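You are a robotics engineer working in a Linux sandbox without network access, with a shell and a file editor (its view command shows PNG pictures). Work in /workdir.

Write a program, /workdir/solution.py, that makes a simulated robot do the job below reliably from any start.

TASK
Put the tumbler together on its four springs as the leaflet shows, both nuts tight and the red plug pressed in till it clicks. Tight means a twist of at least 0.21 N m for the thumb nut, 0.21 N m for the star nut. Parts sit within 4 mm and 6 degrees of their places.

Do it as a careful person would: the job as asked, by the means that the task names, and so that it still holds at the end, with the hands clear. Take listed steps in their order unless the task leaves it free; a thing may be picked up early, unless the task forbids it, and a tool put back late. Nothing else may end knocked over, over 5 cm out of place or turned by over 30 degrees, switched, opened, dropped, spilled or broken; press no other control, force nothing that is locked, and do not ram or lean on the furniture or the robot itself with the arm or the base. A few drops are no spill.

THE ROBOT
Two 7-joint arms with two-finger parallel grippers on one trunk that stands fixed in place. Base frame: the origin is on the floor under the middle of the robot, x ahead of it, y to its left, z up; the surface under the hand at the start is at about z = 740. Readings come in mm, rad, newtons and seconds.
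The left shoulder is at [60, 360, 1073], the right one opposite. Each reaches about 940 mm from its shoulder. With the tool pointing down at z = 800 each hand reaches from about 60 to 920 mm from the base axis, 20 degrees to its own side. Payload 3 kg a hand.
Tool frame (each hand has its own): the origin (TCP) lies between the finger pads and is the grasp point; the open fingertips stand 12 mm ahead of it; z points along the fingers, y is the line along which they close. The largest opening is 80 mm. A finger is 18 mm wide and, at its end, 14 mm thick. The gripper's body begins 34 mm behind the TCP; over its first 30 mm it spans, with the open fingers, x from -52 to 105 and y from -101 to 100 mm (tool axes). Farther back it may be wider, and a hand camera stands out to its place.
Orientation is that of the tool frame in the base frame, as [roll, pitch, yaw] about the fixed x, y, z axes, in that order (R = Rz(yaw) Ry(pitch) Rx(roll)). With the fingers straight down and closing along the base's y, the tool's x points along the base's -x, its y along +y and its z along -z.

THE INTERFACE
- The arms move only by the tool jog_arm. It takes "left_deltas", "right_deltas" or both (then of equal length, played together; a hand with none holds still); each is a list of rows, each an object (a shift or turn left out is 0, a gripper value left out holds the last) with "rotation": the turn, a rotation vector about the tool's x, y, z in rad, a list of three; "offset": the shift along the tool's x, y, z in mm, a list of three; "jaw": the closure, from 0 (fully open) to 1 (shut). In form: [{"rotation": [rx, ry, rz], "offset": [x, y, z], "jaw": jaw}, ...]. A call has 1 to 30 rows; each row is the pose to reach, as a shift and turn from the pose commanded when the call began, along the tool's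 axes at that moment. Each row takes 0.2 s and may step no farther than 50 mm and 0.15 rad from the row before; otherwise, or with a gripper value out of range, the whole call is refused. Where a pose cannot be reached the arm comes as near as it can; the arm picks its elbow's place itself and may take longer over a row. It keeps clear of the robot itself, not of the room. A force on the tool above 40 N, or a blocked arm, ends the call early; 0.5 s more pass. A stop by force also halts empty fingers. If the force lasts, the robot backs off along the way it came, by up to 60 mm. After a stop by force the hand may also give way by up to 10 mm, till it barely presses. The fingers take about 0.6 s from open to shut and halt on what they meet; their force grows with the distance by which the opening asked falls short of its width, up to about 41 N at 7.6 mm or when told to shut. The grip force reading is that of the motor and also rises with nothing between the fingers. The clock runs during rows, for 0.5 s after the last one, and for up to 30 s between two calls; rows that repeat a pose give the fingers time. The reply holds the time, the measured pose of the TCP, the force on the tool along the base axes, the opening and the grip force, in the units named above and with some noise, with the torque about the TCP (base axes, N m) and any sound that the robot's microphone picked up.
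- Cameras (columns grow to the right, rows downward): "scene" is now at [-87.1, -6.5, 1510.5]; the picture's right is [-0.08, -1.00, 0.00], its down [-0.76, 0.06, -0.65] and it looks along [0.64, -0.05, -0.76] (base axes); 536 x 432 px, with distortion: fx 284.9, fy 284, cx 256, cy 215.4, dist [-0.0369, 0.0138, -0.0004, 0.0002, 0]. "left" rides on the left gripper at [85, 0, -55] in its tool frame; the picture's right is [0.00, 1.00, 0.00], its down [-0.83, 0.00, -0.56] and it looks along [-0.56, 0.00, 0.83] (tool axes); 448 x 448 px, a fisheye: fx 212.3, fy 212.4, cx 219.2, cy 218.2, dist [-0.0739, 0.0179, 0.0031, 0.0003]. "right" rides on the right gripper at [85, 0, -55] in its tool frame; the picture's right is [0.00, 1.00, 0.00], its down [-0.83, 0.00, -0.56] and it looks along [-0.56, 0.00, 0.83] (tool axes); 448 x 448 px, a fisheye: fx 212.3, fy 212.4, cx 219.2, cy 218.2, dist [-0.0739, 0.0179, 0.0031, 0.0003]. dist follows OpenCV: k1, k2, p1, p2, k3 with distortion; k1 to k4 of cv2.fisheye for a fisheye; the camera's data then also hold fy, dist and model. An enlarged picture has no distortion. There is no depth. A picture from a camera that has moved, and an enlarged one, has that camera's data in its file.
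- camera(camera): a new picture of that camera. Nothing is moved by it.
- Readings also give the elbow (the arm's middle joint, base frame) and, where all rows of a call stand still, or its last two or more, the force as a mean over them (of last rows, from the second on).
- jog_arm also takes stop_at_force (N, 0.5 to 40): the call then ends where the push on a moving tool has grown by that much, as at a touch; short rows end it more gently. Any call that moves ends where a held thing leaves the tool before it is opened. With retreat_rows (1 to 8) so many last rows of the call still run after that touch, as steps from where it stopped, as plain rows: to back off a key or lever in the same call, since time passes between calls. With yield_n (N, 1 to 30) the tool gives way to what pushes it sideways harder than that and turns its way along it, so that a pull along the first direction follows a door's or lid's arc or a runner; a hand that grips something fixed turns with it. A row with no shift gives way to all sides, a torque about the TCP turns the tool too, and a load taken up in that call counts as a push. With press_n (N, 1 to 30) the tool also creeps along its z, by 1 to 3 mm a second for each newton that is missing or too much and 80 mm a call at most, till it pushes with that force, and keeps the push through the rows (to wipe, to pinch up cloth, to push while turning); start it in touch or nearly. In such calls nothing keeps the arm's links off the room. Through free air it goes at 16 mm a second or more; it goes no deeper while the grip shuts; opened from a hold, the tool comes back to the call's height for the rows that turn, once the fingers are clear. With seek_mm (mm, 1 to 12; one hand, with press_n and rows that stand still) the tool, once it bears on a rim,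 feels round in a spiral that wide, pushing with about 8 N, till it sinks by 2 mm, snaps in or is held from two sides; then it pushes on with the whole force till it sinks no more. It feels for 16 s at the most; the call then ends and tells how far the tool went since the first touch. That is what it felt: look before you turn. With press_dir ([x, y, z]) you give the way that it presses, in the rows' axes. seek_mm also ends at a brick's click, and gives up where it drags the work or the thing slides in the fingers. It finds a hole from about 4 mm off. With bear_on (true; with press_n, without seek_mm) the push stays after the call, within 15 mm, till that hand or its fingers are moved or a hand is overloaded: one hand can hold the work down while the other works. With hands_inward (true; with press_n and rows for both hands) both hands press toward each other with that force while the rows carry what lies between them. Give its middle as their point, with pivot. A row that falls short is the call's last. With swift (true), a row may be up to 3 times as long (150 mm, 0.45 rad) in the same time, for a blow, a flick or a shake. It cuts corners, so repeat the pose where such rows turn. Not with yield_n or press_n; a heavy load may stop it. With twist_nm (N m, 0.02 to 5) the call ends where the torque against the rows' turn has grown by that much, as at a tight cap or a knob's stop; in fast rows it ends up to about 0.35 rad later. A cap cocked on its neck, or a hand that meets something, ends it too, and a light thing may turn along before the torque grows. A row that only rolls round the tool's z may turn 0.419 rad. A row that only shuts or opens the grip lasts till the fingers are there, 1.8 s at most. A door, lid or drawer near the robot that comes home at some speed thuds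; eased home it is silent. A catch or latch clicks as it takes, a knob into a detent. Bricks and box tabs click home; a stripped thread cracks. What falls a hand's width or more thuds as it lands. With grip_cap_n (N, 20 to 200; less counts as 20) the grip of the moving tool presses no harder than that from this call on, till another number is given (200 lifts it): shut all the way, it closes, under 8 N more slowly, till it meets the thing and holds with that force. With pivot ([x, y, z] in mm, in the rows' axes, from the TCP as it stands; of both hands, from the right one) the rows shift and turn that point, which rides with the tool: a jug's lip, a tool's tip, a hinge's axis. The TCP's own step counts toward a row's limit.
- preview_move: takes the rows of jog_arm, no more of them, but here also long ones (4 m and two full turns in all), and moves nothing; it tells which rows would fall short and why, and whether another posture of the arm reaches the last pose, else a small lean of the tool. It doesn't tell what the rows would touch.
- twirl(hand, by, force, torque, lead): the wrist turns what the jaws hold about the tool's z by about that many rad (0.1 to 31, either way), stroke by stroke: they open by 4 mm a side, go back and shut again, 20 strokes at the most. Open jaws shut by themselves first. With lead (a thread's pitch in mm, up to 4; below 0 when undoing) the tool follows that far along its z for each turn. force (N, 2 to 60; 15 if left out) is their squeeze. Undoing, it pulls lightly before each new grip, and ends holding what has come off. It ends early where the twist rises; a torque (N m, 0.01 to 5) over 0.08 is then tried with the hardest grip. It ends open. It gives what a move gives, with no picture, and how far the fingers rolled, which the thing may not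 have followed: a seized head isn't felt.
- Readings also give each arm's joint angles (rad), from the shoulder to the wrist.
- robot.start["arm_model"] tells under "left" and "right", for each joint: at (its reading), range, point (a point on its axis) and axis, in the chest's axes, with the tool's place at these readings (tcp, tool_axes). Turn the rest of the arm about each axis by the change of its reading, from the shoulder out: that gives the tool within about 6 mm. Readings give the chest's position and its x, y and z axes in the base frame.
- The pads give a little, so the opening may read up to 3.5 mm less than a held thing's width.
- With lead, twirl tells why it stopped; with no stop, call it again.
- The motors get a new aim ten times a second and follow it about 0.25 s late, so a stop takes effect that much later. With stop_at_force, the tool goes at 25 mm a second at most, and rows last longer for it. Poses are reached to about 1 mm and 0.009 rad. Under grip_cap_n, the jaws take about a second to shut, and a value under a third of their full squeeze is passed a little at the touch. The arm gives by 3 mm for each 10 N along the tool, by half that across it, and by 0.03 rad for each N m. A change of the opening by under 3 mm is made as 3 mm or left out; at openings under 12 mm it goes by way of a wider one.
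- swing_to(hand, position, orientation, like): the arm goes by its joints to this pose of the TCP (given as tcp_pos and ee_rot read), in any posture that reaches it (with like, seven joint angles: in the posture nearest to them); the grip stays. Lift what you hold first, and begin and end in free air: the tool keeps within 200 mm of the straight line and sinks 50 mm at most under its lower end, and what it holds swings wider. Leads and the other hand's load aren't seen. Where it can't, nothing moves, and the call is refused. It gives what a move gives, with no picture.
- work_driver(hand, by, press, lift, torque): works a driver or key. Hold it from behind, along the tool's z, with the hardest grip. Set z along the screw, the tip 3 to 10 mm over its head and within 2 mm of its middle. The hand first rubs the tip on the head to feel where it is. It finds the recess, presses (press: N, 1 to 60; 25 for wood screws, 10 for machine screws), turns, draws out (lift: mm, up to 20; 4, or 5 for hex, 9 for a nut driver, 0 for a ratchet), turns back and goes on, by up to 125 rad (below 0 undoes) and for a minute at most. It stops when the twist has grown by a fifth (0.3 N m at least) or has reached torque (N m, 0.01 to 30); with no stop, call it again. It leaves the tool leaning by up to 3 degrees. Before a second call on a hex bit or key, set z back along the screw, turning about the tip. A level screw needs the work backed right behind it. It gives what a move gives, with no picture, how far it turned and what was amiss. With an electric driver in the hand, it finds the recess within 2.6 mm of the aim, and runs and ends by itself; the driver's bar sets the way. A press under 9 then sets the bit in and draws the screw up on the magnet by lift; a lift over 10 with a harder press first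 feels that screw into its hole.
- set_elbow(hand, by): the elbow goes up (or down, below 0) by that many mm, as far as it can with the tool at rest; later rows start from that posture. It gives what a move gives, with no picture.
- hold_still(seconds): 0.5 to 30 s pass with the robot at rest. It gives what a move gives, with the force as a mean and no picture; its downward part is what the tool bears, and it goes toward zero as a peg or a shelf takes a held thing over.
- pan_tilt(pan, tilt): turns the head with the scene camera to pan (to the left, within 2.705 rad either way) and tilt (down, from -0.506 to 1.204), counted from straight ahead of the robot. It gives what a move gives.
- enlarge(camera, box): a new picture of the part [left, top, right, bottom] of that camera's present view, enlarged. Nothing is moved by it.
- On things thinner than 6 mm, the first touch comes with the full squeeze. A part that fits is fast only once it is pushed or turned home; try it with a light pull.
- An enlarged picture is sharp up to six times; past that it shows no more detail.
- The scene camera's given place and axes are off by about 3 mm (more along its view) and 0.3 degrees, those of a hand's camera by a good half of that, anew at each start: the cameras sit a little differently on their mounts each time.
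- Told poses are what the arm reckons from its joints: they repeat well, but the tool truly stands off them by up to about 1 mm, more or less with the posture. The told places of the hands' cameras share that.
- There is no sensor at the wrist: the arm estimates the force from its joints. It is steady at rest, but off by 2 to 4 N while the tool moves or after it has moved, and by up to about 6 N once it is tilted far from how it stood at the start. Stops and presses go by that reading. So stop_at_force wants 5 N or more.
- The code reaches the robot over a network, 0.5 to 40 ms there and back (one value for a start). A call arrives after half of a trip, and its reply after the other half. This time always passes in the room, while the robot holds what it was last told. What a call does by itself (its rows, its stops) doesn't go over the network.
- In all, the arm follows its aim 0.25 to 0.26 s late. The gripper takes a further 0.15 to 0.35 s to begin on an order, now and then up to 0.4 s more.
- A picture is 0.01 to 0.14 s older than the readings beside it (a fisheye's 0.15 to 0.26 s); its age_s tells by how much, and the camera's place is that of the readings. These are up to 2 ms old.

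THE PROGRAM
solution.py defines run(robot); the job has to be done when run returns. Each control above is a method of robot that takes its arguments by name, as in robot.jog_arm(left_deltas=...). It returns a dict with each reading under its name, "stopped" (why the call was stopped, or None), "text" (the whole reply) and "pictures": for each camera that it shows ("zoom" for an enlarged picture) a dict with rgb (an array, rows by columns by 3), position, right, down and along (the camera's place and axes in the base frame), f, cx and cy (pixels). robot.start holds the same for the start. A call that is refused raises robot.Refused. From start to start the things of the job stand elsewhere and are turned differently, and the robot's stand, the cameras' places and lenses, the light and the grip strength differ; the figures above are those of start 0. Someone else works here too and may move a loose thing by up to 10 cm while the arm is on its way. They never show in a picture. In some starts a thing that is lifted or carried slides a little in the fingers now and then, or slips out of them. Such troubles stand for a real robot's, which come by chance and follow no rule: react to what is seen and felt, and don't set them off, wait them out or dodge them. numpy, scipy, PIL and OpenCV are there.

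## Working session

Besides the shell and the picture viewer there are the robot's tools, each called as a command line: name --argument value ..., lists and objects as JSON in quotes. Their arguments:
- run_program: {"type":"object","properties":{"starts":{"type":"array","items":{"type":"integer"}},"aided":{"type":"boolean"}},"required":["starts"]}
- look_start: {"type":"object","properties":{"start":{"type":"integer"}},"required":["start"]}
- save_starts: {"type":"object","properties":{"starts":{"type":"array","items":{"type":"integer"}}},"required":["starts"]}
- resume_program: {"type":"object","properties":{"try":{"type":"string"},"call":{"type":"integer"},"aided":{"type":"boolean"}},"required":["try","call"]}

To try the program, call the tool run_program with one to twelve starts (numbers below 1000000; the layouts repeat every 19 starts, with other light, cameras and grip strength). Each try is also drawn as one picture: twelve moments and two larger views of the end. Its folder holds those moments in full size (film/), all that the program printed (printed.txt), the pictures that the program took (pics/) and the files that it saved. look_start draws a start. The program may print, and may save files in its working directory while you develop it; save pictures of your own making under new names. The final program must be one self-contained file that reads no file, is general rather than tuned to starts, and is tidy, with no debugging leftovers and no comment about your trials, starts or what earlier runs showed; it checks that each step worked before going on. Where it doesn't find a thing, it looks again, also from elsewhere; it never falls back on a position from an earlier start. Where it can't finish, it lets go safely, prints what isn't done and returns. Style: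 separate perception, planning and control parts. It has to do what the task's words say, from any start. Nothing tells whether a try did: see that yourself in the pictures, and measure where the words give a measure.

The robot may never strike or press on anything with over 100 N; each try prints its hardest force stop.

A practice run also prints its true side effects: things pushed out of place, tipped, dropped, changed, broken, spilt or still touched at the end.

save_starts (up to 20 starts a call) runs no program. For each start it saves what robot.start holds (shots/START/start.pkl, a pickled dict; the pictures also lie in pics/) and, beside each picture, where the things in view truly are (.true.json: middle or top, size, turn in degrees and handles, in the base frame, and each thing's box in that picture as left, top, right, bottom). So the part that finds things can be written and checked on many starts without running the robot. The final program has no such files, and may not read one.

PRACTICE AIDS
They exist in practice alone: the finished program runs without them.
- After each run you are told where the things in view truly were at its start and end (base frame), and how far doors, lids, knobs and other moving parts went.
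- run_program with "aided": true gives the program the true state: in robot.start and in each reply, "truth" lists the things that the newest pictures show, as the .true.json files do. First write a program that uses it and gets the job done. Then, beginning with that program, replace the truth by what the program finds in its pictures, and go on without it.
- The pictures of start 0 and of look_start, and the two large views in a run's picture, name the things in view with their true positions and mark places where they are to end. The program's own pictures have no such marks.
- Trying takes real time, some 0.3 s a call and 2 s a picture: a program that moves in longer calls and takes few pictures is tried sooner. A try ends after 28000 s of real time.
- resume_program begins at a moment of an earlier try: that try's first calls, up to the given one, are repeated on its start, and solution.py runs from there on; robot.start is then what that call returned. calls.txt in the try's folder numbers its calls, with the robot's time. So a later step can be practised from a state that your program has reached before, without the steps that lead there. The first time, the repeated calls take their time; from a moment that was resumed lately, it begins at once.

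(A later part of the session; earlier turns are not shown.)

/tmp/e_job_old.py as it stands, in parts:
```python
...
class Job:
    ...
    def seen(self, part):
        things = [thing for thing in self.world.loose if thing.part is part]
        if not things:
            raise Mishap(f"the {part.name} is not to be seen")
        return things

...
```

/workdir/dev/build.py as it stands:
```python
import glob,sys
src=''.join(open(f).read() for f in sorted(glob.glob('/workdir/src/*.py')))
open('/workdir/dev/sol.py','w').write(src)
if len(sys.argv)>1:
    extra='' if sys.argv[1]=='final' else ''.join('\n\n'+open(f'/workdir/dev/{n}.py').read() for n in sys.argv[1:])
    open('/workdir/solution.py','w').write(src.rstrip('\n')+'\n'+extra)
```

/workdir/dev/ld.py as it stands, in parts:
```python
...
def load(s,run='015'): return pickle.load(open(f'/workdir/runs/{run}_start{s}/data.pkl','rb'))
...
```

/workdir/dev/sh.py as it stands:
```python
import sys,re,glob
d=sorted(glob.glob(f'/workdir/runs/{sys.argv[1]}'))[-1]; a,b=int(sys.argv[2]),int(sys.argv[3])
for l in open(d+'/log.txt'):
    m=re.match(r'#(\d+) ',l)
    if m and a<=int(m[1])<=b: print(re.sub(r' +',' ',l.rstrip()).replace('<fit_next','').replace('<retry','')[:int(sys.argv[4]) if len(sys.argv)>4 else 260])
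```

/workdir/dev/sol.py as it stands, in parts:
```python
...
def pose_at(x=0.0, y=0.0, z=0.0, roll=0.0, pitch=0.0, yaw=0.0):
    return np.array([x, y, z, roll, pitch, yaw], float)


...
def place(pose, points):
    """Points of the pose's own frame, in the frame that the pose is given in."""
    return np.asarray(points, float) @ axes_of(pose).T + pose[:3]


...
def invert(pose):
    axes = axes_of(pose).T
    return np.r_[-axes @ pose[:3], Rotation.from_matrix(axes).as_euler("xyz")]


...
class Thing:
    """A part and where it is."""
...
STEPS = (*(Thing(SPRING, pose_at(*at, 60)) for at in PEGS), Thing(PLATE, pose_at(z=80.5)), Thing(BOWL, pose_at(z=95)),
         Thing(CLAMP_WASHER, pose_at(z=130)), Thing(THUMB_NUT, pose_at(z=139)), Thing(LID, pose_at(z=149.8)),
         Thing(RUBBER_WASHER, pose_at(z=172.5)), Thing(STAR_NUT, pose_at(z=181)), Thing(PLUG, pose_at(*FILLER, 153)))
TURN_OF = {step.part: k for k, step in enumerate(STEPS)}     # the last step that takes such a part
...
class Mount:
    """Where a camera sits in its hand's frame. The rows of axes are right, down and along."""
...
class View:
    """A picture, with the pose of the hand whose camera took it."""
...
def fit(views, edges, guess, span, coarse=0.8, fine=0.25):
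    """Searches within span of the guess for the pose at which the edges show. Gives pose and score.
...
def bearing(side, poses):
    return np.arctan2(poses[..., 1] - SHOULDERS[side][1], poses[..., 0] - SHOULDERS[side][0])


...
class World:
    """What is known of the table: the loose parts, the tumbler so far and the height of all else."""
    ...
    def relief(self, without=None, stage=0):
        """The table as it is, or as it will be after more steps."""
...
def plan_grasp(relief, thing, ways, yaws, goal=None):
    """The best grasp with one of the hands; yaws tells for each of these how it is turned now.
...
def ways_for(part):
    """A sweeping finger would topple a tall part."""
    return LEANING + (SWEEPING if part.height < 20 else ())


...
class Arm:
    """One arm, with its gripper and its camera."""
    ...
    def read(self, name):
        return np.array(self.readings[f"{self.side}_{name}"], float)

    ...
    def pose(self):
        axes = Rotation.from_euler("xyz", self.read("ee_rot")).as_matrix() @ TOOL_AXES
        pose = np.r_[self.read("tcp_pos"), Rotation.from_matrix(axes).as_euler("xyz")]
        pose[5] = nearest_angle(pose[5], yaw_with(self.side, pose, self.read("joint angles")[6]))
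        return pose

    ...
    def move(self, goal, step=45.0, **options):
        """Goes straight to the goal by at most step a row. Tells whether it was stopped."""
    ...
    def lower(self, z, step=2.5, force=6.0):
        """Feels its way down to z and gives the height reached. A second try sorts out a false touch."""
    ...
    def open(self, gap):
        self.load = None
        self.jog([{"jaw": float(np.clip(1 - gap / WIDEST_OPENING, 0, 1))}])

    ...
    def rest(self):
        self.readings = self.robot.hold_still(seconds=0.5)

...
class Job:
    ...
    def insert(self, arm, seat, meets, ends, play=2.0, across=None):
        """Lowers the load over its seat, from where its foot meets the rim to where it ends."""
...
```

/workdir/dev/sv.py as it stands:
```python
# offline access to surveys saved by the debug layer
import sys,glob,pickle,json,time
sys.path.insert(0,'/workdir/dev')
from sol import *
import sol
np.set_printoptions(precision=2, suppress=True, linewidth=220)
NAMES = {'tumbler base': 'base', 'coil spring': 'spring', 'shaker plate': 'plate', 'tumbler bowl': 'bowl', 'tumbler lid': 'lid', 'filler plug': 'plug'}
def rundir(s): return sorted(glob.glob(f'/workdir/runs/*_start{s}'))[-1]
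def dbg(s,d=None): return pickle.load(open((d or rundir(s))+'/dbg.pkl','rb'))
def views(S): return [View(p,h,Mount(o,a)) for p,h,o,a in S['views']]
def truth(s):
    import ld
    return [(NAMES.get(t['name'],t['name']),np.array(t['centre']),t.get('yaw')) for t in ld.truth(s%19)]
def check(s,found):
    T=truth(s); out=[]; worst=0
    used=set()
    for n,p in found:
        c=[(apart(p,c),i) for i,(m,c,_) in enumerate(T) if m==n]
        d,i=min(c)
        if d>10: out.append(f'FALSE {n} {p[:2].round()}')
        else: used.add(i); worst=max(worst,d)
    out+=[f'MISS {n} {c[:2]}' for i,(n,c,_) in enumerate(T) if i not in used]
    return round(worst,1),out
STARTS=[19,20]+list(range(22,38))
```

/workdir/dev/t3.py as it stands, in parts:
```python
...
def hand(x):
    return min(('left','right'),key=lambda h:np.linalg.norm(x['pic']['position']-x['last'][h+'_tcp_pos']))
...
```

resume_program --try "024_start44" --call 578 --aided true

```text
start 44: the program ran to its end; ended at 1221 s after 159 calls; force stops 0; side effects: none; picture: runs/026_start44/film.png
truly, at the start (base frame, mm): tumbler base middle [576.0, 53.0, 776.0], turned -88.0 degrees; coil spring middle [447.0, 153.0, 755.0], turned 148.0 degrees; coil spring middle [441.0, -68.0, 755.0], turned 80.0 degrees; coil spring middle [695.0, -288.0, 755.0], turned 97.0 degrees; coil spring middle [729.0, -135.0, 755.0], turned -142.0 degrees; shaker plate middle [703.0, 262.0, 796.0], turned -99.0 degrees; tumbler bowl middle [464.0, 279.0, 770.0], turned 119.0 degrees; clamp washer middle [379.0, 94.0, 744.0], turned -80.0 degrees; tumbler lid middle [572.0, -122.0, 751.0], turned -84.0 degrees; rubber washer middle [718.0, -187.0, 744.0], turned 156.0 degrees; thumb nut middle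 [759.0, -76.0, 747.0], turned 103.0 degrees; star nut middle [797.0, -243.0, 749.0], turned 9.0 degrees; filler plug middle [450.0, 93.0, 749.0], turned 109.0 degrees; cloth middle [596.0, -367.0, 756.0], its own corners [[550.0, -460.0, 752.0], [600.0, -449.0, 755.0], [592.0, -260.0, 741.0], [530.0, -353.0, 741.0]], 28% lying open; gold fan pendant middle [577.0, 425.0, 770.0], turned -90.0 degrees; copper fan pendant middle [613.0, 425.0, 770.0], turned -90.0 degrees
truly, at the end (base frame, mm): tumbler base middle [576.0, 53.0, 776.0], turned -89.0 degrees; shaker plate middle [577.0, 53.0, 877.0], turned -86.0 degrees; tumbler bowl middle [576.0, 53.0, 865.0], turned 121.0 degrees; tumbler lid middle [576.0, 54.0, 901.0], turned -84.0 degrees; rubber washer middle [576.0, 54.0, 917.0], turned 163.0 degrees; star nut middle [577.0, 53.0, 930.0], turned -13.0 degrees; filler plug middle [450.0, 93.0, 749.0], turned 109.0 degrees; leaflet middle [899.0, 70.0, 873.0], turned -91.0 degrees; copper fan pendant middle [505.0, 425.0, 770.0], turned -90.0 degrees; black fan pendant middle [541.0, 425.0, 770.0], turned -90.0 degrees; hook bar middle [497.0, 630.0, 748.0], turned -90.0 degrees; gold fan pendant middle [577.0, 425.0, 770.0], turned -90.0 degrees; copper fan pendant middle [613.0, 425.0, 770.0], turned -90.0 degrees; black fan pendant middle [649.0, 425.0, 770.0], turned -90.0 degrees; gold fan pendant middle [685.0, 425.0, 770.0], turned -90.0 degrees; rack foot middle [605.0, 630.0, 859.0], turned -90.0 degrees
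r -90/902/0 shaker  -92/878/0 tumbler -89/776/0 
7 yaw 38.1 z 943.9 gap 30.8 Fz 3.5 Tz 0.07 star nu -8/931/0 tumbler -90/902/0 shaker  -92/878/0 tumbler -89/776/0 
8 yaw 34.7 z 943.9 gap 30.8 Fz 3.7 Tz 0.0 star nu -9/931/0 tumbler -90/902/0 shaker  -92/878/0 tumbler -89/776/0 
9 yaw 31.3 z 943.9 gap 30.8 Fz 4.0 Tz 0.09 star nu -10/931/0 tumbler -90/902/0 shaker  -92/878/0 tumbler -89/776/0 
10 yaw 27.5 z 943.9 gap 30.8 Fz 4.0 Tz 0.25 star nu -11/931/0 tumbler -90/902/0 shaker  -92/878/0 tumbler -89/776/0 
11 yaw 24.1 z 943.9 gap 30.8 Fz 4.4 Tz 0.2 star nu -11/931/0 tumbler -90/902/0 shaker  -93/878/0 tumbler -89/776/0 
open yaw 23.6 z 943.2 gap 44.8 Fz 2.1 Tz -0.06 star nu -9/930/0 tumbler -87/901/0 shaker  -90/877/0 tumbler -89/776/0 
idle yaw 14.6 z 943.4 gap 44.8 Fz 0.7 Tz -0.1 star nu -9/930/0 tumbler -87/901/0 shaker  -90/877/0 tumbler -89/776/0 
shut yaw 14.6 z 943.4 gap 30.2 Fz 0.8 Tz -0.09 star nu -9/930/0 tumbler -87/901/0 shaker  -90/877/0 tumbler -89/776/0 
0 yaw 11.2 z 943.5 gap 30.2 Fz 1.7 Tz 0.14 star nu -10/930/0 tumbler -89/901/0 shaker  -91/877/0 tumbler -89/776/0 
1 yaw 8.0 z 943.5 gap 30.2 Fz 1.4 Tz 0.22 star nu -11/930/0 tumbler -89/902/0 shaker  -91/877/0 tumbler -89/776/0 
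2 yaw 4.7 z 943.7 gap 30.2 Fz 1.6 Tz 0.33 star nu -12/931/0 tumbler -89/902/0 shaker  -92/877/0 tumbler -89/776/0 
3 yaw 1.2 z 944.0 gap 30.2 Fz 3.5 Tz 0.38 star nu -13/931/0 tumbler -90/902/0 shaker  -92/878/0 tumbler -89/776/0 
4 yaw -2.0 z 944.3 gap 30.5 Fz 4.5 Tz 0.36 star nu -14/931/0 tumbler -90/902/0 shaker  -93/878/0 tumbler -89/776/0 
5 yaw -5.7 z 944.5 gap 30.5 Fz 4.2 Tz 0.39 star nu -16/932/0 tumbler -91/903/0 shaker  -93/878/0 tumbler -89/776/0 
6 yaw -8.9 z 944.9 gap 30.8 Fz 3.5 Tz 0.41 star nu -18/932/0 tumbler -92/903/0 shaker  -94/879/0 tumbler -89/776/0 
7 yaw -12.4 z 945.1 gap 30.8 Fz 5.4 Tz 0.34 star nu -19/932/0 tumbler -92/903/0 shaker  -95/879/0 tumbler -89/776/0 
8 yaw -15.9 z 945.4 gap 31.1 Fz 4.8 Tz 0.28 star nu -20/933/0 tumbler -93/904/0 shaker  -95/879/0 tumbler -89/776/0 
9 yaw -19.4 z 945.5 gap 31.1 Fz 5.0 Tz 0.42 star nu -22/933/0 tumbler -94/904/0 shaker  -96/880/0 tumbler -89/776/0 
10 yaw -23.0 z 945.7 gap 31.1 Fz 5.4 Tz 0.28 star nu -23/933/0 tumbler -94/904/0 shaker  -97/880/0 tumbler -89/776/0 
11 yaw -26.6 z 945.9 gap 31.1 Fz 4.3 Tz 0.19 star nu -24/933/0 tumbler -95/905/0 shaker  -97/880/0 tumbler -89/776/0 
open yaw -26.5 z 945.8 gap 45.1 Fz 0.2 Tz -0.09 star nu -13/930/0 tumbler -84/901/0 shaker  -86/877/0 tumbler -89/776/0
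```

```bash
cd /workdir; cat runs/026_start44/printed.txt | head -8; for s in 45; do grep -v '  \. ' runs/024_start$s/log.txt | grep -B2 MISHAP | sed 's/  */ /g' | cut -c1-230; done;  n=$(grep MISHAP runs/024_start41/log.txt | head -1 | cut -d' ' -f1 | tr -d '#'); python dev/sh.py 024_start41 $((n-14)) $n 220; grep -n "40 N\|force on the tool" runs/024_start46/log.txt | sed 's/  */ /g' | cut -c1-330
```

```text
now yaw 74.1 z 938.0 gap 47.3 Fz 1.5 Tz -0.16 star nu 2/930/0 tumbler -87/901/0 shaker  -89/877/0 tumbler -88/776/0 
idle yaw 65.0 z 943.7 gap 44.2 Fz 0.8 Tz -0.17 star nu 2/930/0 tumbler -87/901/0 shaker  -89/877/0 tumbler -88/776/0 
shut yaw 65.0 z 943.7 gap 30.5 Fz 1.0 Tz -0.18 star nu 2/930/0 tumbler -87/901/0 shaker  -89/877/0 tumbler -88/776/0 
0 yaw 62.2 z 943.9 gap 30.5 Fz 1.3 Tz 0.22 star nu -1/931/0 tumbler -89/902/0 shaker  -91/877/0 tumbler -88/776/0 
1 yaw 58.7 z 944.0 gap 30.5 Fz 3.5 Tz 0.24 star nu -3/931/0 tumbler -89/902/0 shaker  -92/877/0 tumbler -88/776/0 
2 yaw 55.4 z 943.9 gap 30.8 Fz 3.9 Tz 0.12 star nu -4/931/0 tumbler -89/902/0 shaker  -92/877/0 tumbler -88/776/0 
3 yaw 51.8 z 943.9 gap 30.8 Fz 4.0 Tz 0.18 star nu -5/931/0 tumbler -89/902/0 shaker  -92/877/0 tumbler -88/776/0 
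4 yaw 48.5 z 943.9 gap 30.8 Fz 3.9 Tz 0.18 star nu -6/931/0 tumbler -90/902/0 shaker  -92/877/0 tumbler -88/776/0 
#305 FIT PLATE_UNDERSIDE find_plate_pegs<fit_plate<fit_next [538.76 61.5 981.27 0. 0.01 1.54] d [ 0. 0. 0. 0. 0. -0.21] s=0.34 
#313 FIT BASE fit_plate<fit_next<retry [554.66 90.7 740.5 0. 0. -1.77] d [-0.82 2.03 0. 0. 0. 0. ] s=0.40 err [-0.34 1.7 -5.5 ] yaw -101/-101 tilt 0
#313 MISHAP fit_next the base is not where it was
--
#380 FIT PLATE_UNDERSIDE find_plate_pegs<fit_plate<fit_next [541.64 58.31 981.25 -0. 0. 0.33] d [ 0. 0. 0. 0. 0. -0.02] s=0.33 
#388 FIT BASE fit_plate<fit_next<retry [554.7 90.7 740.5 0. 0. -1.77] d [-0.77 2.03 0. 0. 0. 0. ] s=0.40 err [-0.3 1.7 -5.5] yaw -101/-101 tilt 0
#388 MISHAP fit_next the base is not where it was
--
#451 FIT PLATE_UNDERSIDE find_plate_pegs<fit_plate<fit_next [539.24 60.87 980.52 0. 0. 0.39] d [0. 0. 0. 0. 0. 0.05] s=0.34 
#459 FIT BASE fit_plate<fit_next<retry [554.77 90.83 740.5 0. 0. -1.77] d [-0.71 2.16 0. 0. 0. 0. ] s=0.39 err [-0.23 1.83 -5.5 ] yaw -101/-101 tilt 0
#459 MISHAP fit_next the base is not where it was
--
#864 >> fit_next real 2265
#868 FIT PLUG inspect<fetch<fit_next [659.61 -41.39 740.5 0. 0. 0. ] d [ 3.69 -11.93 0. 0. 0. 0. ] s=0.07 err [ 58.61 -32.39 0.5 ] yaw 0/-141 tilt 0
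#868 MISHAP fit_next the plug is not where it was seen
#459 . send<pick<fetch r t=709 [789.5, -86.8, 876.8] [-3.14 -0. -1.48] q7 -1.007 F [0.9, -0.3, -1.6] Tz -0.09 gap 43.9
#460 . send<pick<fetch r t=710 [789.7, -86.4, 855.9] [-3.14 -0. -1.48] q7 -1.004 F [-0.5, 0.0, -1.5] Tz -0.18 gap 43.9
#462 FIT CLAMP_WASHER pick<fetch [789.12 -87.67 740.7 0. 0. 0. ] d [-0.32 0.29 0. 0. 0. 0. ] s=0.82 err [ 1.12 -0.67 1.2 ] yaw 0/164 tilt 0
#463 . lower<pick<fetch r t=716 [789.6, -86.9, 769.2] [-3.14 -0. -1.48] q7 -1.018 F [0.3, 0.8, -0.3] Tz -0.03 gap 43.9
#464 . settle<pick<fetch r t=716 [787.3, -88.7, 769.0] [-3.14 -0. -1.48] q7 -1.011 F [0.5, 0.8, -0.6] Tz -0.03 gap 43.9
#465 . settle<pick<fetch r t=717 [789.0, -86.7, 759.2] [-3.14 -0. -1.48] q7 -1.021 F [-0.4, 1.0, -1.2] Tz -0.01 gap 43.9
#466 . settle<pick<fetch r t=718 [788.0, -90.1, 769.2] [-3.14 -0. -1.48] q7 -1.012 F [-0.4, 0.6, -2.2] Tz -0.2 gap 43.9
#467 . settle<pick<fetch r t=719 [789.7, -87.2, 759.0] [-3.14 -0. -1.48] q7 -1.026 F [-0.4, 0.7, -0.8] Tz 0.06 gap 43.9
#468 . settle<pick<fetch r t=720 [787.5, -90.5, 769.2] [-3.14 -0. -1.48] q7 -1.012 F [0.0, 0.9, -1.3] Tz -0.22 gap 43.9
#469 . settle<pick<fetch r t=721 [789.9, -88.0, 759.5] [-3.14 -0. -1.48] q7 -1.025 F [0.3, -0.7, 0.4] Tz 0.12 gap 43.9
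#470 . lower<pick<fetch r t=722 [789.9, -88.2, 755.2] [-3.14 -0. -1.48] q7 -1.028 F [0.0, 0.4, 0.0] Tz 0.06 gap 43.9
#471 . squeeze<pick<fetch r t=724 [789.8, -88.1, 755.1] [-3.14 -0. -1.48] q7 -1.028 F [0.0, 0.4, 0.0] Tz 0.06 gap 0.0
#472 . open<pick<fetch r t=726 [789.8, -88.1, 755.1] [-3.14 -0. -1.48] q7 -1.028 F [0.0, 0.4, 0.1] Tz 0.05 gap 43.6
#473 . pick<fetch r t=727 [789.3, -86.8, 855.8] [-3.14 -0. -1.48] q7 -1.007 F [1.4, -0.2, -1.0] Tz -0.14 gap 43.6
#473 MISHAP pick the fingers missed the clamp washer
#473 MISHAP fit_next the fingers missed the clamp washer
#473 >> survey real 921
555:#591 . squeeze<pick<fetch l t=991 [458.4, 81.7, 754.8] [3.14 0. 2.18] q7 -0.297 F [0.7, -0.9, 1.2] Tz -0.12 gap 20.4 stopped in row 1 (left hand): the force on the tool passed its limit at 40 N (the readings are from after the stop); the commanded pose is now the measured one
```

```bash
cd /workdir; cat > dev/moved.py <<'EOF'
# when did things move on the table, by the truth in the fit records
import sys,glob,pickle,numpy as np
for d in sorted(glob.glob('/workdir/runs/'+sys.argv[1])):
    try: R=pickle.load(open(d+'/dbg.pkl','rb'))['recs']
    except Exception: continue
    last={}; out=[]; held=set()
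    for r in R:
        if r['by'][0]=='sight_load': held.add(r['name'].lower().replace('_',' '))
        for t in r['truth']:
            n=t['name']
            if n=='spring' or 'pendant' in n or n in('leaflet',): continue
            c=np.array(t['centre'])
            if n in last and n not in held and np.linalg.norm(c-last[n][0])>2.5: out.append(f"{n} {last[n][0]}@{last[n][1]} -> {c}@{r['n']}")
            last[n]=(c,r['n'])
    print(d[-7:],*out,sep='\n   ')
EOF
python dev/moved.py '024*'; python dev/sh.py 024_start46 583 594 200; python dev/sh.py 024_start41 474 505 200 | grep -v ' \. '
```

```text
start39
start40
start41
   clamp washer [788. -87. 744.]@462 -> [ 769. -146.  744.]@502
start42
start43
start44
start45
   plug [656. -30. 749.]@623 -> [601.  -9. 749.]@629
start46
#584 FIT RUBBER_WASHER pick<fetch [458.11 82.32 740.9 0. 0. 0. ] d [-0.15 0.63 0. 0. 0. 0. ] s=0.72 err [ 0.11 -0.68 0.9 ] yaw 0/57 tilt 0
#585 . lower<pick<fetch l t=985 [458.5, 83.0, 768.0] [3.14 0. 2.18] q7 -0.305 F [0.8, -0.6, 1.2] Tz -0.14 gap 36.0
#586 . settle<pick<fetch l t=986 [456.5, 80.3, 768.1] [3.14 0. 2.18] q7 -0.298 F [1.9, -0.6, 0.1] Tz -0.15 gap 36.0
#587 . settle<pick<fetch l t=987 [458.7, 83.0, 758.3] [3.14 0. 2.18] q7 -0.304 F [0.3, -0.1, 1.2] Tz -0.19 gap 36.0
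#588 . settle<pick<fetch l t=988 [455.4, 80.2, 768.1] [3.14 0. 2.18] q7 -0.297 F [1.3, -1.2, 0.7] Tz -0.22 gap 36.0
#589 . settle<pick<fetch l t=989 [458.2, 81.9, 758.3] [3.14 0. 2.18] q7 -0.3 F [0.3, -1.8, 0.8] Tz -0.14 gap 36.0
#590 . lower<pick<fetch l t=990 [458.1, 81.8, 753.7] [3.14 0. 2.18] q7 -0.298 F [0.1, -1.5, 1.2] Tz -0.21 gap 36.0
#591 . squeeze<pick<fetch l t=991 [458.4, 81.7, 754.8] [3.14 0. 2.18] q7 -0.297 F [0.7, -0.9, 1.2] Tz -0.12 gap 20.4 stopped in row 1 (left hand): the force on the tool passed its limit at 40 N (the r
#593 FIT RUBBER_WASHER sight_load<pick<fetch [ -0.69 -0.05 -14.32 0. 0.05 0.97] d [-0.58 0. -0.42 0. 0.04 0. ] s=0.47 err [ 0.2 -1.76 -0.52] yaw -0/58 tilt 3 inhand [-2.15 0.94 -9.8 ]
#594 . pick<fetch l t=993 [457.8, 82.1, 779.7] [3.14 0. 2.18] q7 -0.302 F [1.2, -1.1, -0.5] Tz -0.16 gap 20.4
#502 FIT BOWL refine_base<survey [689.45 22.51 835.7 0. 0. -1.57] d [-0.73 -2.25 0. 0. 0. 0. ] s=0.76 err [ 0.45 -0.49 0.7 ] yaw -90/-174 tilt 0
#502 FIT BOWL refine_base<survey [689.41 22.55 835.7 0. 0. -1.57] d [-0.04 0.04 0. 0. 0. 0. ] s=0.75 err [ 0.41 -0.45 0.7 ] yaw -90/-174 tilt 0
#502 base [689.41 22.55 740.7 0. 0. -1.57] clamp(770,-147) thumb(541,99) lid(639,-152) rubbe(835,-182) star (766,-214) plug(449,-79)
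#502 >> fit_next real 992
```

```bash
cd /workdir; python dev/sh.py 024_start45 622 630 170; grep -v '  \. ' runs/024_start40/log.txt | grep -E '>> (pick|shift)|base \[' | sed 's/  */ /g' | cut -c1-200 | head -12; cat > /tmp/t9.py <<'EOF'
import sys; sys.path.insert(0,'/workdir/dev')
from sv import *
PARTS={p.name:p for p in [s.part for s in STEPS]}
def world(S,done=0):
    w=World(S['table']); w.base=S['base'].copy(); w.clutter=S['clutter']; w.loose=[Thing(PARTS[n],p.copy()) for n,p in S['loose']]; w.done=done; return w
if __name__=='__main__':
    D=dbg(40,'/workdir/runs/024_start40'); w=world(D['surveys'][1])
    for t in w.loose:
        print(t.part.name,t.pose[:2],[ (round(g.cost,1),g.side) for g in [plan_grasp(w.relief(t,st),t,ways_for(t.part),{'left':0,'right':0}) for st in (0,1,2,3,TURN_OF[t.part])]])
    H=w.relief().tops; im=cv2.applyColorMap(np.clip((H-740)*1.0,0,255).astype(np.uint8),cv2.COLORMAP_TURBO); im[H==0]=255
    cv2.imwrite('/tmp/m.png',cv2.resize(im[::-1,::-1][:300,130:530],None,fx=2.5,fy=2.5,interpolation=0))
EOF
python /tmp/t9.py
```

```text
#623 FIT CLAMP_WASHER confirm [553.78 88.86 870.5 0. 0. -1.77] d [0.33 0.27 0. 0. 0. 0. ] s=0.70 err [-0.22 -0.14 1. ] yaw -102/14 tilt 0
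#623 STATE base:[555.0, 89.0, 776.0]/-101/0 spring:[519.0, 65.0, 815.0]/-109/0 spring:[578.0, 54.0, 815.0]/54/0 spring:[531.0, 124.0, 815.0]/141/0 spring:[589.0, 112.0, 8
#623 >> fit_next real 1192
#624 . park<send<look_down_on r t=942 [554.3, 88.6, 1101.8] [ 3.14 0.01 -1.96] q7 -0.677 F [1.8, -0.4, 0.4] Tz -0.05 gap 42.5
#625 . park<send<look_down_on r t=946 [380.4, -519.6, 1100.1] [ 3.14 0.01 -1.95] q7 -0.911 F [1.6, -0.4, 0.5] Tz -0.12 gap 42.5
#626 . send<look_down_on<inspect l t=950 [702.3, -48.8, 1101.3] [3.14 0. 1.75] q7 -0.661 F [-0.7, -0.4, 1.2] Tz -0.06 gap 24.5
#627 . send<look_down_on<inspect l t=953 [707.0, -51.4, 814.5] [3.14 0. 1.75] q7 -0.539 F [0.2, -0.7, 0.7] Tz -0.19 gap 24.5
#629 FIT THUMB_NUT inspect<fetch [693.65 30.86 740.5 0. 0. 0. ] d [0.69 0.23 0. 0. 0. 0. ] s=0.70 err [-0.35 -0.14 0.5 ] yaw 0/89 tilt 0
#629 TINT thumb nut 0.28
#629 >> pick left ('thumb nut', array([693.65, 30.86, 740.5 , 0. , 0. , 0. ])) real 1207
#630 . open<pick<fetch l t=955 [706.7, -51.4, 814.5] [3.14 0. 1.75] q7 -0.539 F [0.1, -0.6, 0.8] Tz -0.19 gap 44.4
#29 base [735.36 65.65 740. 0. 0. 0.2 ] sprin(531,112) sprin(616,101) sprin(778,-67) sprin(854,78) plate(794,300) bowl(616,262) clamp(526,-98) thumb(830,-70) lid(655,-115) rubbe(823,-184) star (770,-2
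#63 mount [-82.65 -0.27 53.64] base [733.77 63.13 741. 0. 0. 0.2 ] table 741.0
#92 mount [-86.76 -1.58 54.92] base [733.31 66.19 741. 0. 0. 0.22] table 741.0
#121 FIT BASE refine_base<survey<measure_base [733.96 63.67 741. 0. 0. 0.22] d [ 0.64 -2.52 0. 0. 0. 0. ] s=0.62 err [-0.04 -0.33 -5. ] yaw 12/-78 tilt 0
#121 FIT BASE refine_base<survey<measure_base [734. 63.55 741. 0. 0. 0.2 ] d [ 0.04 -0.12 0. 0. 0. -0.01] s=0.71 err [-0. -0.45 -5. ] yaw 12/-78 tilt 0
#121 base [734. 63.55 741. 0. 0. 0.2 ] sprin(856,79) sprin(778,-67) sprin(618,102) sprin(528,111) plate(792,298) bowl(617,262) clamp(527,-97) thumb(831,-69) lid(655,-115) rubbe(822,-183) star (770,-24
#125 >> pick left ('spring', array([532.53, 110.78, 741. , 0. , 0. , 0. ])) real 301
#161 >> pick left ('spring', array([617.09, 102.68, 741. , 0. , 0. , 0. ])) real 368
#201 >> shift ('spring', array([779.86, -67.35, 741. , 0. , 0. , 0. ])) real 443
#201 >> pick right ('spring', array([779.86, -67.35, 741. , 0. , 0. , 0. ])) real 444
#230 >> pick left ('spring', array([580.41, -19.56, 741. , 0. , 0. , 0. ])) real 487
#276 >> shift ('spring', array([854.67, 80.28, 741. , 0. , 0. , 0. ])) real 563
spring [855.51  79.4 ] [(inf, None), (inf, None), (inf, None), (inf, None), (inf, None)]
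spring [778.41 -67.47] [(np.float64(3.8), 'right'), (np.float64(3.8), 'right'), (np.float64(3.8), 'right'), (np.float64(3.8), 'right'), (np.float64(3.8), 'right')]
spring [618.28 101.87] [(np.float64(3.1), 'left'), (np.float64(3.1), 'left'), (np.float64(3.1), 'left'), (np.float64(3.1), 'left'), (np.float64(3.1), 'left')]
spring [528.43 110.73] [(np.float64(2.5), 'left'), (np.float64(2.5), 'left'), (np.float64(2.5), 'left'), (np.float64(2.5), 'left'), (np.float64(2.5), 'left')]
plate [792.12 298.06] [(np.float64(3.2), 'left'), (np.float64(3.2), 'left'), (np.float64(3.2), 'left'), (np.float64(3.2), 'left'), (np.float64(3.2), 'left')]
bowl [616.73 261.8 ] [(np.float64(2.5), 'left'), (np.float64(2.5), 'left'), (np.float64(2.5), 'left'), (np.float64(2.5), 'left'), (np.float64(2.5), 'left')]
clamp washer [526.79 -96.82] [(np.float64(2.5), 'right'), (np.float64(2.5), 'right'), (np.float64(2.5), 'right'), (np.float64(2.5), 'right'), (np.float64(2.5), 'right')]
thumb nut [830.79 -68.75] [(np.float64(5.2), 'right'), (np.float64(5.2), 'right'), (np.float64(5.2), 'right'), (np.float64(5.2), 'right'), (np.float64(7.0), 'right')]
lid [ 655.05 -114.54] [(np.float64(2.9), 'right'), (np.float64(2.9), 'right'), (np.float64(2.9), 'right'), (np.float64(2.9), 'right'), (np.float64(2.9), 'right')]
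rubber washer [ 822.23 -182.83] [(np.float64(3.5), 'right'), (np.float64(3.5), 'right'), (np.float64(3.5), 'right'), (np.float64(3.5), 'right'), (np.float64(3.5), 'right')]
star nut [ 770.31 -245.63] [(np.float64(3.1), 'right'), (np.float64(3.1), 'right'), (np.float64(3.1), 'right'), (np.float64(3.1), 'right'), (np.float64(3.1), 'right')]
plug [471.58 127.92] [(np.float64(2.3), 'left'), (np.float64(2.3), 'left'), (np.float64(2.3), 'left'), (np.float64(2.3), 'left'), (np.float64(2.3), 'left')]
```

View /tmp/m.png

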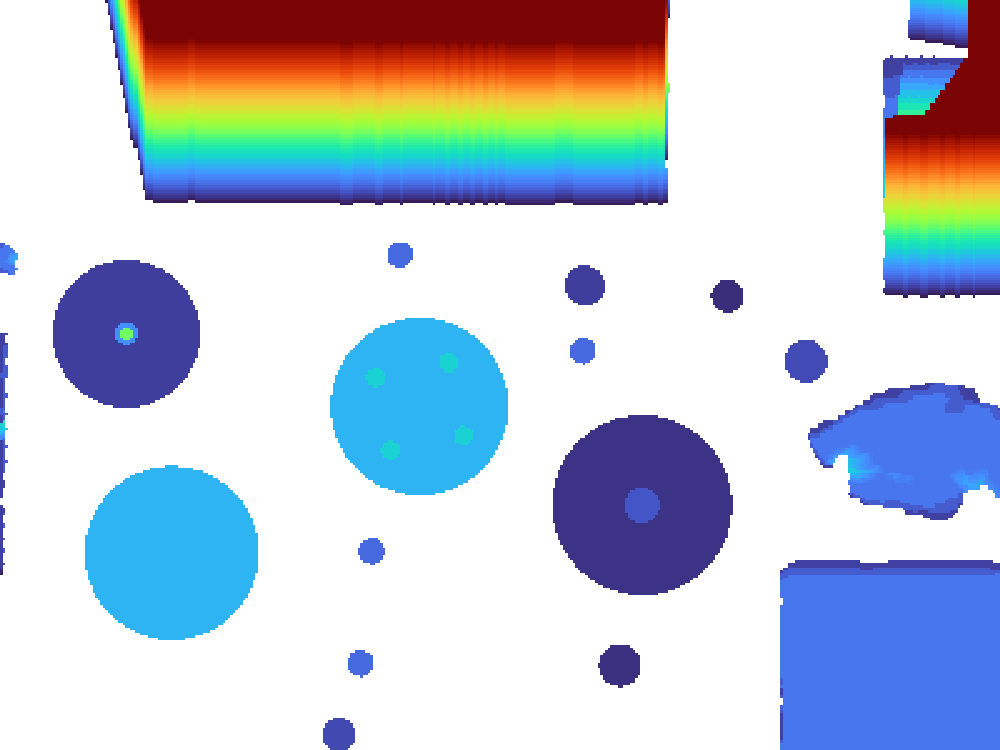

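```bash
cd /workdir; cat > dev/p1.py <<'EOF'
np.set_printoptions(precision=2, suppress=True, linewidth=220)
def run(robot):
    import pickle, time
    robot.start['pictures'] = robot.camera(camera='right')['pictures']
    arm = Arm(robot, 'right')
    def st(tag):
        print(tag, f"t={arm.readings['clock']:.1f}", arm.pose[[0,1,2,5]], arm.read('joint angles'), (arm.readings['stopped'] or '')[:60], [l for l in arm.readings['text'].split('\n') if not l.startswith(('left', 'right_', 'clock', 'chest', 'head', 'right joints', 'stops'))])
    def swing():
        p = arm.pose; q = arm.read('joint angles'); b = bearing('right', p)
        try: arm.readings = robot.swing_to(hand='right', position=arm.read('tcp_pos').tolist(), orientation=arm.read('ee_rot').tolist(), like=[b, q[1] * np.cos(q[2]), 0, q[3], 0, q[5], -(p[5] - b)])
        except robot.Refused as e: print('refused', e)
        arm.aim = arm.pose; st('swing')
    arm.rest(); st('now')
    swing()
    arm.move(pose_at(600, -200, 1100, yaw=arm.aim[5])); st('up'); swing()
    for g in [(680, 10, 930, 0), (680, 10, 930, -1.3), (680, 10, 930, 2), (680, 10, 930, 3.5), (680,10,930,0), (400,-100,900,0), (400,-100,900,3), (380,-520,1100,1.2), (380,-520,1100,-1.2), (700, 0, 950, -1.2), (700, 0, 950, 0), (380,-520,1100,0), (700, 0, 950, 0), (400,-100,900,0), (700,-300,900,0), (600,0,900,0), (400,-100,900,0), (700,-300,900,0), (600,0,900,0)]:
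        arm.move(pose_at(*g[:3], yaw=g[3])); st(str(g))
    arm.readings = robot.set_elbow(hand='right', by=200); st('elbow')
EOF
python dev/build.py p1
```

```text
(no output)
```

resume_program --try "024_start42" --call 221 --aided true

```text
start 42: the program ran to its end; ended at 406 s after 28 calls; force stops 0; side effects: none; picture: runs/027_start42/film.png
truly, at the start (base frame, mm): tumbler base middle [612.0, -7.0, 776.0], turned 87.0 degrees; coil spring middle [434.0, -60.0, 755.0], turned 134.0 degrees; coil spring middle [535.0, -120.0, 755.0], turned 90.0 degrees; coil spring middle [662.0, -119.0, 755.0], turned -47.0 degrees; coil spring middle [762.0, -32.0, 755.0], turned -88.0 degrees; shaker plate middle [715.0, 153.0, 796.0], turned -87.0 degrees; tumbler bowl middle [491.0, 180.0, 770.0], turned -16.0 degrees; clamp washer middle [716.0, -170.0, 744.0], turned -143.0 degrees; tumbler lid middle [581.0, -249.0, 751.0], turned -175.0 degrees; rubber washer middle [801.0, -339.0, 744.0], turned -13.0 degrees; thumb nut middle [698.0, -292.0, 747.0], turned -81.0 degrees; star nut middle [847.0, -279.0, 749.0], turned 154.0 degrees; filler plug middle [381.0, -30.0, 749.0], turned 80.0 degrees; copper fan pendant middle [613.0, 325.0, 770.0], turned -90.0 degrees; black fan pendant middle [649.0, 325.0, 770.0], turned -90.0 degrees; gold fan pendant middle [577.0, 325.0, 770.0], turned -90.0 degrees
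truly, at the end (base frame, mm): tumbler base middle [612.0, -7.0, 776.0], turned 87.0 degrees; coil spring middle [584.0, 23.0, 815.0], turned 131.0 degrees; coil spring middle [580.0, -36.0, 815.0], turned 85.0 degrees; coil spring middle [639.0, -39.0, 815.0], turned -57.0 degrees; coil spring middle [762.0, -32.0, 755.0], turned -88.0 degrees; shaker plate middle [715.0, 153.0, 796.0], turned -87.0 degrees; tumbler bowl middle [491.0, 180.0, 770.0], turned -16.0 degrees; clamp washer middle [716.0, -170.0, 744.0], turned -143.0 degrees; tumbler lid middle [581.0, -249.0, 751.0], turned -175.0 degrees; rubber washer middle [801.0, -339.0, 744.0], turned -13.0 degrees; thumb nut middle [698.0, -292.0, 747.0], turned -81.0 degrees; star nut middle [847.0, -279.0, 749.0], turned 154.0 degrees; filler plug middle [381.0, -30.0, 749.0], turned 80.0 degrees; leaflet middle [894.0, -25.0, 873.0], turned -90.0 degrees; copper fan pendant middle [613.0, 325.0, 770.0], turned -90.0 degrees; gold fan pendant middle [577.0, 325.0, 770.0], turned -90.0 degrees
now t=324.4 [638.2  -39.   928.6    2.56] [ 2.69 -1.03 -1.87  1.68 -1.03  1.25 -1.5 ]  []
swing t=329.2 [637.9  -39.   928.     2.56] [ 0.2   0.52  0.35  1.76 -0.22  0.9  -1.92]  []
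up t=331.3 [ 599.8  -200.2  1100.5     2.56] [-0.04  0.03  0.33  1.96 -0.01  1.16 -2.26]  []
swing t=332.6 [ 599.7  -199.7  1100.3     2.56] [-0.04  0.03  0.33  1.96 -0.01  1.16 -2.26]  []
(680, 10, 930, 0) t=337.5 [680.4  10.3 930.4   0. ] [ 0.46  0.69  0.09  1.43 -0.07  1.03  0.57]  []
(680, 10, 930, -1.3) t=340.4 [680.2  10.  930.6  -1.3] [ 0.64  0.69 -0.13  1.44  0.1   1.03  1.79]  []
(680, 10, 930, 2) t=347.4 [679.8   9.  930.2   2. ] [ 0.21  0.73  0.43  1.44 -0.33  1.05 -1.29]  []
(680, 10, 930, 3.5) t=350.7 [680.3   9.  930.7   3.5] [ 0.05  0.8   0.67  1.42 -0.53  1.1  -2.69]  []
(680, 10, 930, 0) t=358.1 [680.1   9.5 930.5  -0. ] [ 0.48  0.68  0.08  1.44 -0.05  1.02  0.57]  []
(400, -100, 900, 0) t=360.4 [ 399.4 -100.6  900.3    0. ] [ 0.5  -0.04  0.15  2.64  0.02  0.54  0.64]  []
(400, -100, 900, 3) t=367.0 [ 399.9 -100.   899.7    3. ] [ 0.56 -0.04  0.09  2.63  0.01  0.55 -2.35]  []
(380, -520, 1100, 1.2) t=370.7 [ 379.9 -521.1 1099.5    1.2] [-0.2  -0.64 -0.23  2.58 -0.15  1.19 -1.54]  []
(380, -520, 1100, -1.2) t=375.4 [ 380.4  -521.2  1099.6    -1.21] [-0.73 -0.64  0.23  2.58  0.15  1.18  0.61]  []
(700, 0, 950, -1.2) t=379.1 [699.8  -0.3 950.   -1.2] [ 0.05  0.82  0.66  1.33 -0.51  1.17  1.96]  []
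(700, 0, 950, 0) t=382.0 [699.6  -0.4 950.8  -0. ] [-0.06  0.9   0.85  1.32 -0.68  1.22  0.83]  []
(380, -520, 1100, 0) t=386.0 [ 379.9 -520.4 1099.5   -0. ] [-2.46  1.07  2.26  2.52 -0.74  1.51  0.22]  []
(700, 0, 950, 0) t=389.9 [699.5  -0.3 950.   -0. ] [-0.05  0.9   0.85  1.31 -0.67  1.23  0.83]  []
(400, -100, 900, 0) t=392.4 [ 400.5 -100.4  900.    -0. ] [-1.1   0.24  1.7   2.62 -0.42  0.59  0.96]  []
(700, -300, 900, 0) t=395.1 [ 700.3 -300.4  899.4   -0. ] [-0.68  0.72  0.89  1.81 -0.67  0.95  0.5 ]  []
(600, 0, 900, 0) t=397.6 [600.2  -0.4 900.1  -0. ] [-0.2   0.75  0.91  1.78 -0.7   0.98  1.01]  []
(400, -100, 900, 0) t=399.5 [ 400.4 -100.1  900.2   -0. ] [-1.08  0.27  1.67  2.62 -0.48  0.61  1.  ]  []
(700, -300, 900, 0) t=402.2 [ 700.5 -300.5  900.3   -0. ] [-0.7   0.73  0.92  1.8  -0.69  0.97  0.51]  []
(600, 0, 900, 0) t=404.7 [600.3  -0.3 900.4  -0. ] [-0.21  0.76  0.94  1.78 -0.73  0.99  1.02]  []
elbow t=406.0 [600.5  -0.6 900.5  -0. ] [ 0.15  0.56  0.48  1.81 -0.33  0.85  0.79]  ['right hand out of reach, approached as far as the arm can: row 1']
```

```bash
cd /workdir; head -12 runs/027_start42/printed.txt
```

```text
now t=324.4 [638.2  -39.   928.6    2.56] [ 2.69 -1.03 -1.87  1.68 -1.03  1.25 -1.5 ]  []
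swing t=329.2 [637.9  -39.   928.     2.56] [ 0.2   0.52  0.35  1.76 -0.22  0.9  -1.92]  []
up t=331.3 [ 599.8  -200.2  1100.5     2.56] [-0.04  0.03  0.33  1.96 -0.01  1.16 -2.26]  []
swing t=332.6 [ 599.7  -199.7  1100.3     2.56] [-0.04  0.03  0.33  1.96 -0.01  1.16 -2.26]  []
(680, 10, 930, 0) t=337.5 [680.4  10.3 930.4   0. ] [ 0.46  0.69  0.09  1.43 -0.07  1.03  0.57]  []
(680, 10, 930, -1.3) t=340.4 [680.2  10.  930.6  -1.3] [ 0.64  0.69 -0.13  1.44  0.1   1.03  1.79]  []
(680, 10, 930, 2) t=347.4 [679.8   9.  930.2   2. ] [ 0.21  0.73  0.43  1.44 -0.33  1.05 -1.29]  []
(680, 10, 930, 3.5) t=350.7 [680.3   9.  930.7   3.5] [ 0.05  0.8   0.67  1.42 -0.53  1.1  -2.69]  []
(680, 10, 930, 0) t=358.1 [680.1   9.5 930.5  -0. ] [ 0.48  0.68  0.08  1.44 -0.05  1.02  0.57]  []
(400, -100, 900, 0) t=360.4 [ 399.4 -100.6  900.3    0. ] [ 0.5  -0.04  0.15  2.64  0.02  0.54  0.64]  []
(400, -100, 900, 3) t=367.0 [ 399.9 -100.   899.7    3. ] [ 0.56 -0.04  0.09  2.63  0.01  0.55 -2.35]  []
(380, -520, 1100, 1.2) t=370.7 [ 379.9 -521.1 1099.5    1.2] [-0.2  -0.64 -0.23  2.58 -0.15  1.19 -1.54]  []
```

```bash
cd /workdir; grep -c SLIP runs/024*/log.txt | tr '\n' ' '; cat > dev/slides.py <<'EOF'
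import sys; sys.path.insert(0,'/workdir/dev')
from sv import *
def pairs(pat):
    for d in sorted(glob.glob('/workdir/runs/'+pat)):
        try: R=dbg(0,d)['recs']
        except Exception: continue
        first=None; seen=set()
        for r in R:
            if r['by'][0]!='sight_load' or not r.get('held') or r['n'] in seen: continue
            seen.add(r['n'])
            part=globals()[r['name']]; hand,load,gap=r['held'][0]
            T=[t for t in r['truth'] if t['name']==part.name]
            t=min(T,key=lambda t:np.linalg.norm(np.array(t['centre'])-hand[:3])) if T else None
            r['inhand']=place(invert(hand),t['centre']) if t else np.full(3,np.nan); r['tilt']=t['tilt'] if t else -1; r['gap']=gap; r['load']=load
            if r['by'][1]=='pick': first=r
            else: yield d,part,first,r
if __name__=='__main__':
    n=0
    for d,part,a,b in pairs(sys.argv[1]):
        n+=1; dd=b['inhand']-a['inhand']
        if np.abs(dd).max()>1.6 or abs(b['tilt']-a['tilt'])>1 : print(d[-7:],b['n'],part.name,dd,'tilt',a['tilt'],b['tilt'],'gap',a['gap'],b['gap'],'fit',(b['pose']-a['pose']))
    print(n)
EOF
python dev/slides.py '024*'; for s in 41 43 44 45 46; do grep -c "lower<insert" runs/024_start$s/log.txt; done; python dev/sh.py 024_start44 666 686 190
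```

```text
runs/024_start39/log.txt:0 runs/024_start40/log.txt:0 runs/024_start41/log.txt:0 runs/024_start42/log.txt:0 runs/024_start43/log.txt:0 runs/024_start44/log.txt:0 runs/024_start45/log.txt:0 runs/024_start46/log.txt:0 84
15
15
16
19
14
#666 . settle<insert<fit_plug l t=1227 [576.2, 14.9, 921.5] [ 3.14 -0.01 1.61] q7 -0.857 F [1.5, 0.9, -0.2] Tz 0.01 gap 23.5
#667 . settle<insert<fit_plug l t=1228 [574.5, 11.2, 931.7] [ 3.14 -0.01 1.6 ] q7 -0.855 F [1.7, 1.2, -0.1] Tz -0.09 gap 23.5
#668 . settle<insert<fit_plug l t=1229 [576.8, 13.6, 921.4] [ 3.14 -0.01 1.61] q7 -0.855 F [2.8, 1.0, 0.6] Tz 0.1 gap 23.5
#669 . settle<insert<fit_plug l t=1230 [575.2, 12.4, 931.8] [ 3.14 -0.01 1.6 ] q7 -0.857 F [2.8, 1.1, 1.1] Tz -0.11 gap 23.5
#670 . settle<insert<fit_plug l t=1231 [576.7, 13.9, 921.4] [ 3.14 -0.01 1.61] q7 -0.857 F [2.2, 0.0, 0.5] Tz 0.12 gap 23.5
#671 . lower<insert<fit_plug l t=1232 [576.8, 13.8, 914.0] [ 3.14 -0.01 1.61] q7 -0.853 F [1.2, 0.6, 0.8] Tz 0.13 gap 23.5 stopped in row 6 (left hand): TOUCH
#672 . fit_plug l t=1233 [576.9, 13.7, 914.0] [ 3.14 -0.01 1.61] q7 -0.853 F [1.4, 0.5, 2.8] Tz 0.13 gap 23.5
#673 . fit_plug l t=1234 [577.0, 13.6, 914.0] [ 3.14 -0.01 1.61] q7 -0.853 F [0.7, 1.0, 4.6] Tz 0.12 gap 23.5
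#674 . fit_plug l t=1235 [577.2, 13.4, 913.9] [ 3.14 -0.01 1.61] q7 -0.853 F [-0.2, 1.5, 8.3] Tz 0.12 gap 23.5
#675 . fit_plug l t=1236 [577.5, 13.5, 914.0] [ 3.14 -0. 1.6 ] q7 -0.853 F [-0.6, 0.5, 10.0] Tz 0.13 gap 23.5
#676 . fit_plug l t=1237 [577.5, 13.3, 913.9] [ 3.13 -0. 1.61] q7 -0.852 F [0.9, 1.6, 11.8] Tz 0.13 gap 23.5
#677 . fit_plug l t=1238 [577.5, 13.5, 913.9] [ 3.13 -0. 1.61] q7 -0.853 F [0.5, 0.9, 13.6] Tz 0.12 gap 23.5
#678 . fit_plug l t=1239 [577.6, 13.4, 913.9] [ 3.13 -0. 1.61] q7 -0.853 F [0.1, 0.9, 15.3] Tz 0.13 gap 23.5
#679 . fit_plug l t=1240 [577.7, 13.3, 913.8] [ 3.13 -0. 1.61] q7 -0.852 F [-0.5, 1.1, 17.1] Tz 0.13 gap 23.5
#680 . fit_plug l t=1241 [578.0, 12.9, 913.3] [ 3.13 -0. 1.6 ] q7 -0.852 F [-1.0, 1.3, 18.2] Tz 0.11 gap 23.2
#681 . fit_plug l t=1242 [578.1, 12.5, 912.8] [ 3.13 -0. 1.6 ] q7 -0.85 F [-1.0, 2.1, 19.3] Tz 0.13 gap 23.5
#682 . fit_plug l t=1242 [577.8, 12.7, 911.8] [ 3.13 -0. 1.6 ] q7 -0.853 F [-2.2, 2.5, 20.2] Tz 0.14 gap 23.5 heard: snap
#683 . fit_plug l t=1244 [577.0, 14.1, 912.2] [ 3.14 -0.01 1.6 ] q7 -0.853 F [2.2, 1.1, -4.1] Tz 0.11 gap 23.5
#684 . open<let_go<fit_plug l t=1245 [577.3, 14.0, 914.3] [ 3.14 -0.01 1.6 ] q7 -0.855 F [3.6, 0.2, 0.3] Tz 0.0 gap 35.6
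#685 . let_go<fit_plug l t=1246 [577.1, 13.8, 1014.4] [ 3.14 -0.01 1.6 ] q7 -0.887 F [1.8, -0.3, -0.6] Tz -0.1 gap 35.6
```

```bash
cd /workdir; cat > /tmp/t10.py <<'EOF'
import sys; sys.path.insert(0,'/workdir/dev')
from slides import *
res={}
for d,part,a,b in pairs(sys.argv[1]):
    va,vb=[View(r['pic'],pose_at(),Mount(*r['mount'])) for r in (a,b)]
    p,s=fit([va],part.edges,a['load'],pose_at(z=3))
    q,t=fit([vb],part.edges,p,pose_at(z=6))
    res.setdefault(part.name,[]).append((p[2]-a['load'][2],q[2]-p[2],s,t))
for k,v in res.items():
    v=np.array(v); print(k,len(v),'first',v[:,0].min().round(2),v[:,0].max().round(2),'slide',np.sort(np.abs(v[:,1]))[::-1][:6],'score',v[:,2].min().round(2),v[:,3].min().round(2),'ratio',(v[:,3]/v[:,2]).min().round(2))
EOF
python /tmp/t10.py '02[14]*'
```

```text
spring 33 first -3.17 3.0 slide [6.08 5.42 5.18 1.95 1.88 1.59] score 0.24 0.22 ratio 0.78
thumb nut 6 first 0.04 0.98 slide [0.18 0.14 0.11 0.1  0.1  0.04] score 0.55 0.49 ratio 0.77
plate 8 first -0.94 0.02 slide [0.32 0.15 0.12 0.06 0.04 0.04] score 0.65 0.55 ratio 0.82
bowl 5 first -1.33 1.25 slide [1.63 1.36 0.69 0.58 0.23] score 0.37 0.32 ratio 0.85
clamp washer 6 first 0.28 1.39 slide [0.08 0.04 0.04 0.04 0.   0.  ] score 0.65 0.51 ratio 0.74
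lid 5 first -0.9 0.25 slide [0.15 0.12 0.08 0.02 0.  ] score 0.47 0.4 ratio 0.74
rubber washer 8 first -0.67 1.29 slide [0.08 0.08 0.08 0.04 0.04 0.  ] score 0.44 0.37 ratio 0.76
star nut 6 first -3.88 0.73 slide [8.02 2.22 1.37 0.17 0.13 0.02] score 0.16 0.29 ratio 0.8
plug 7 first -1.61 -0.21 slide [1.   1.   0.07 0.07 0.04 0.03] score 0.37 0.42 ratio 0.93
```

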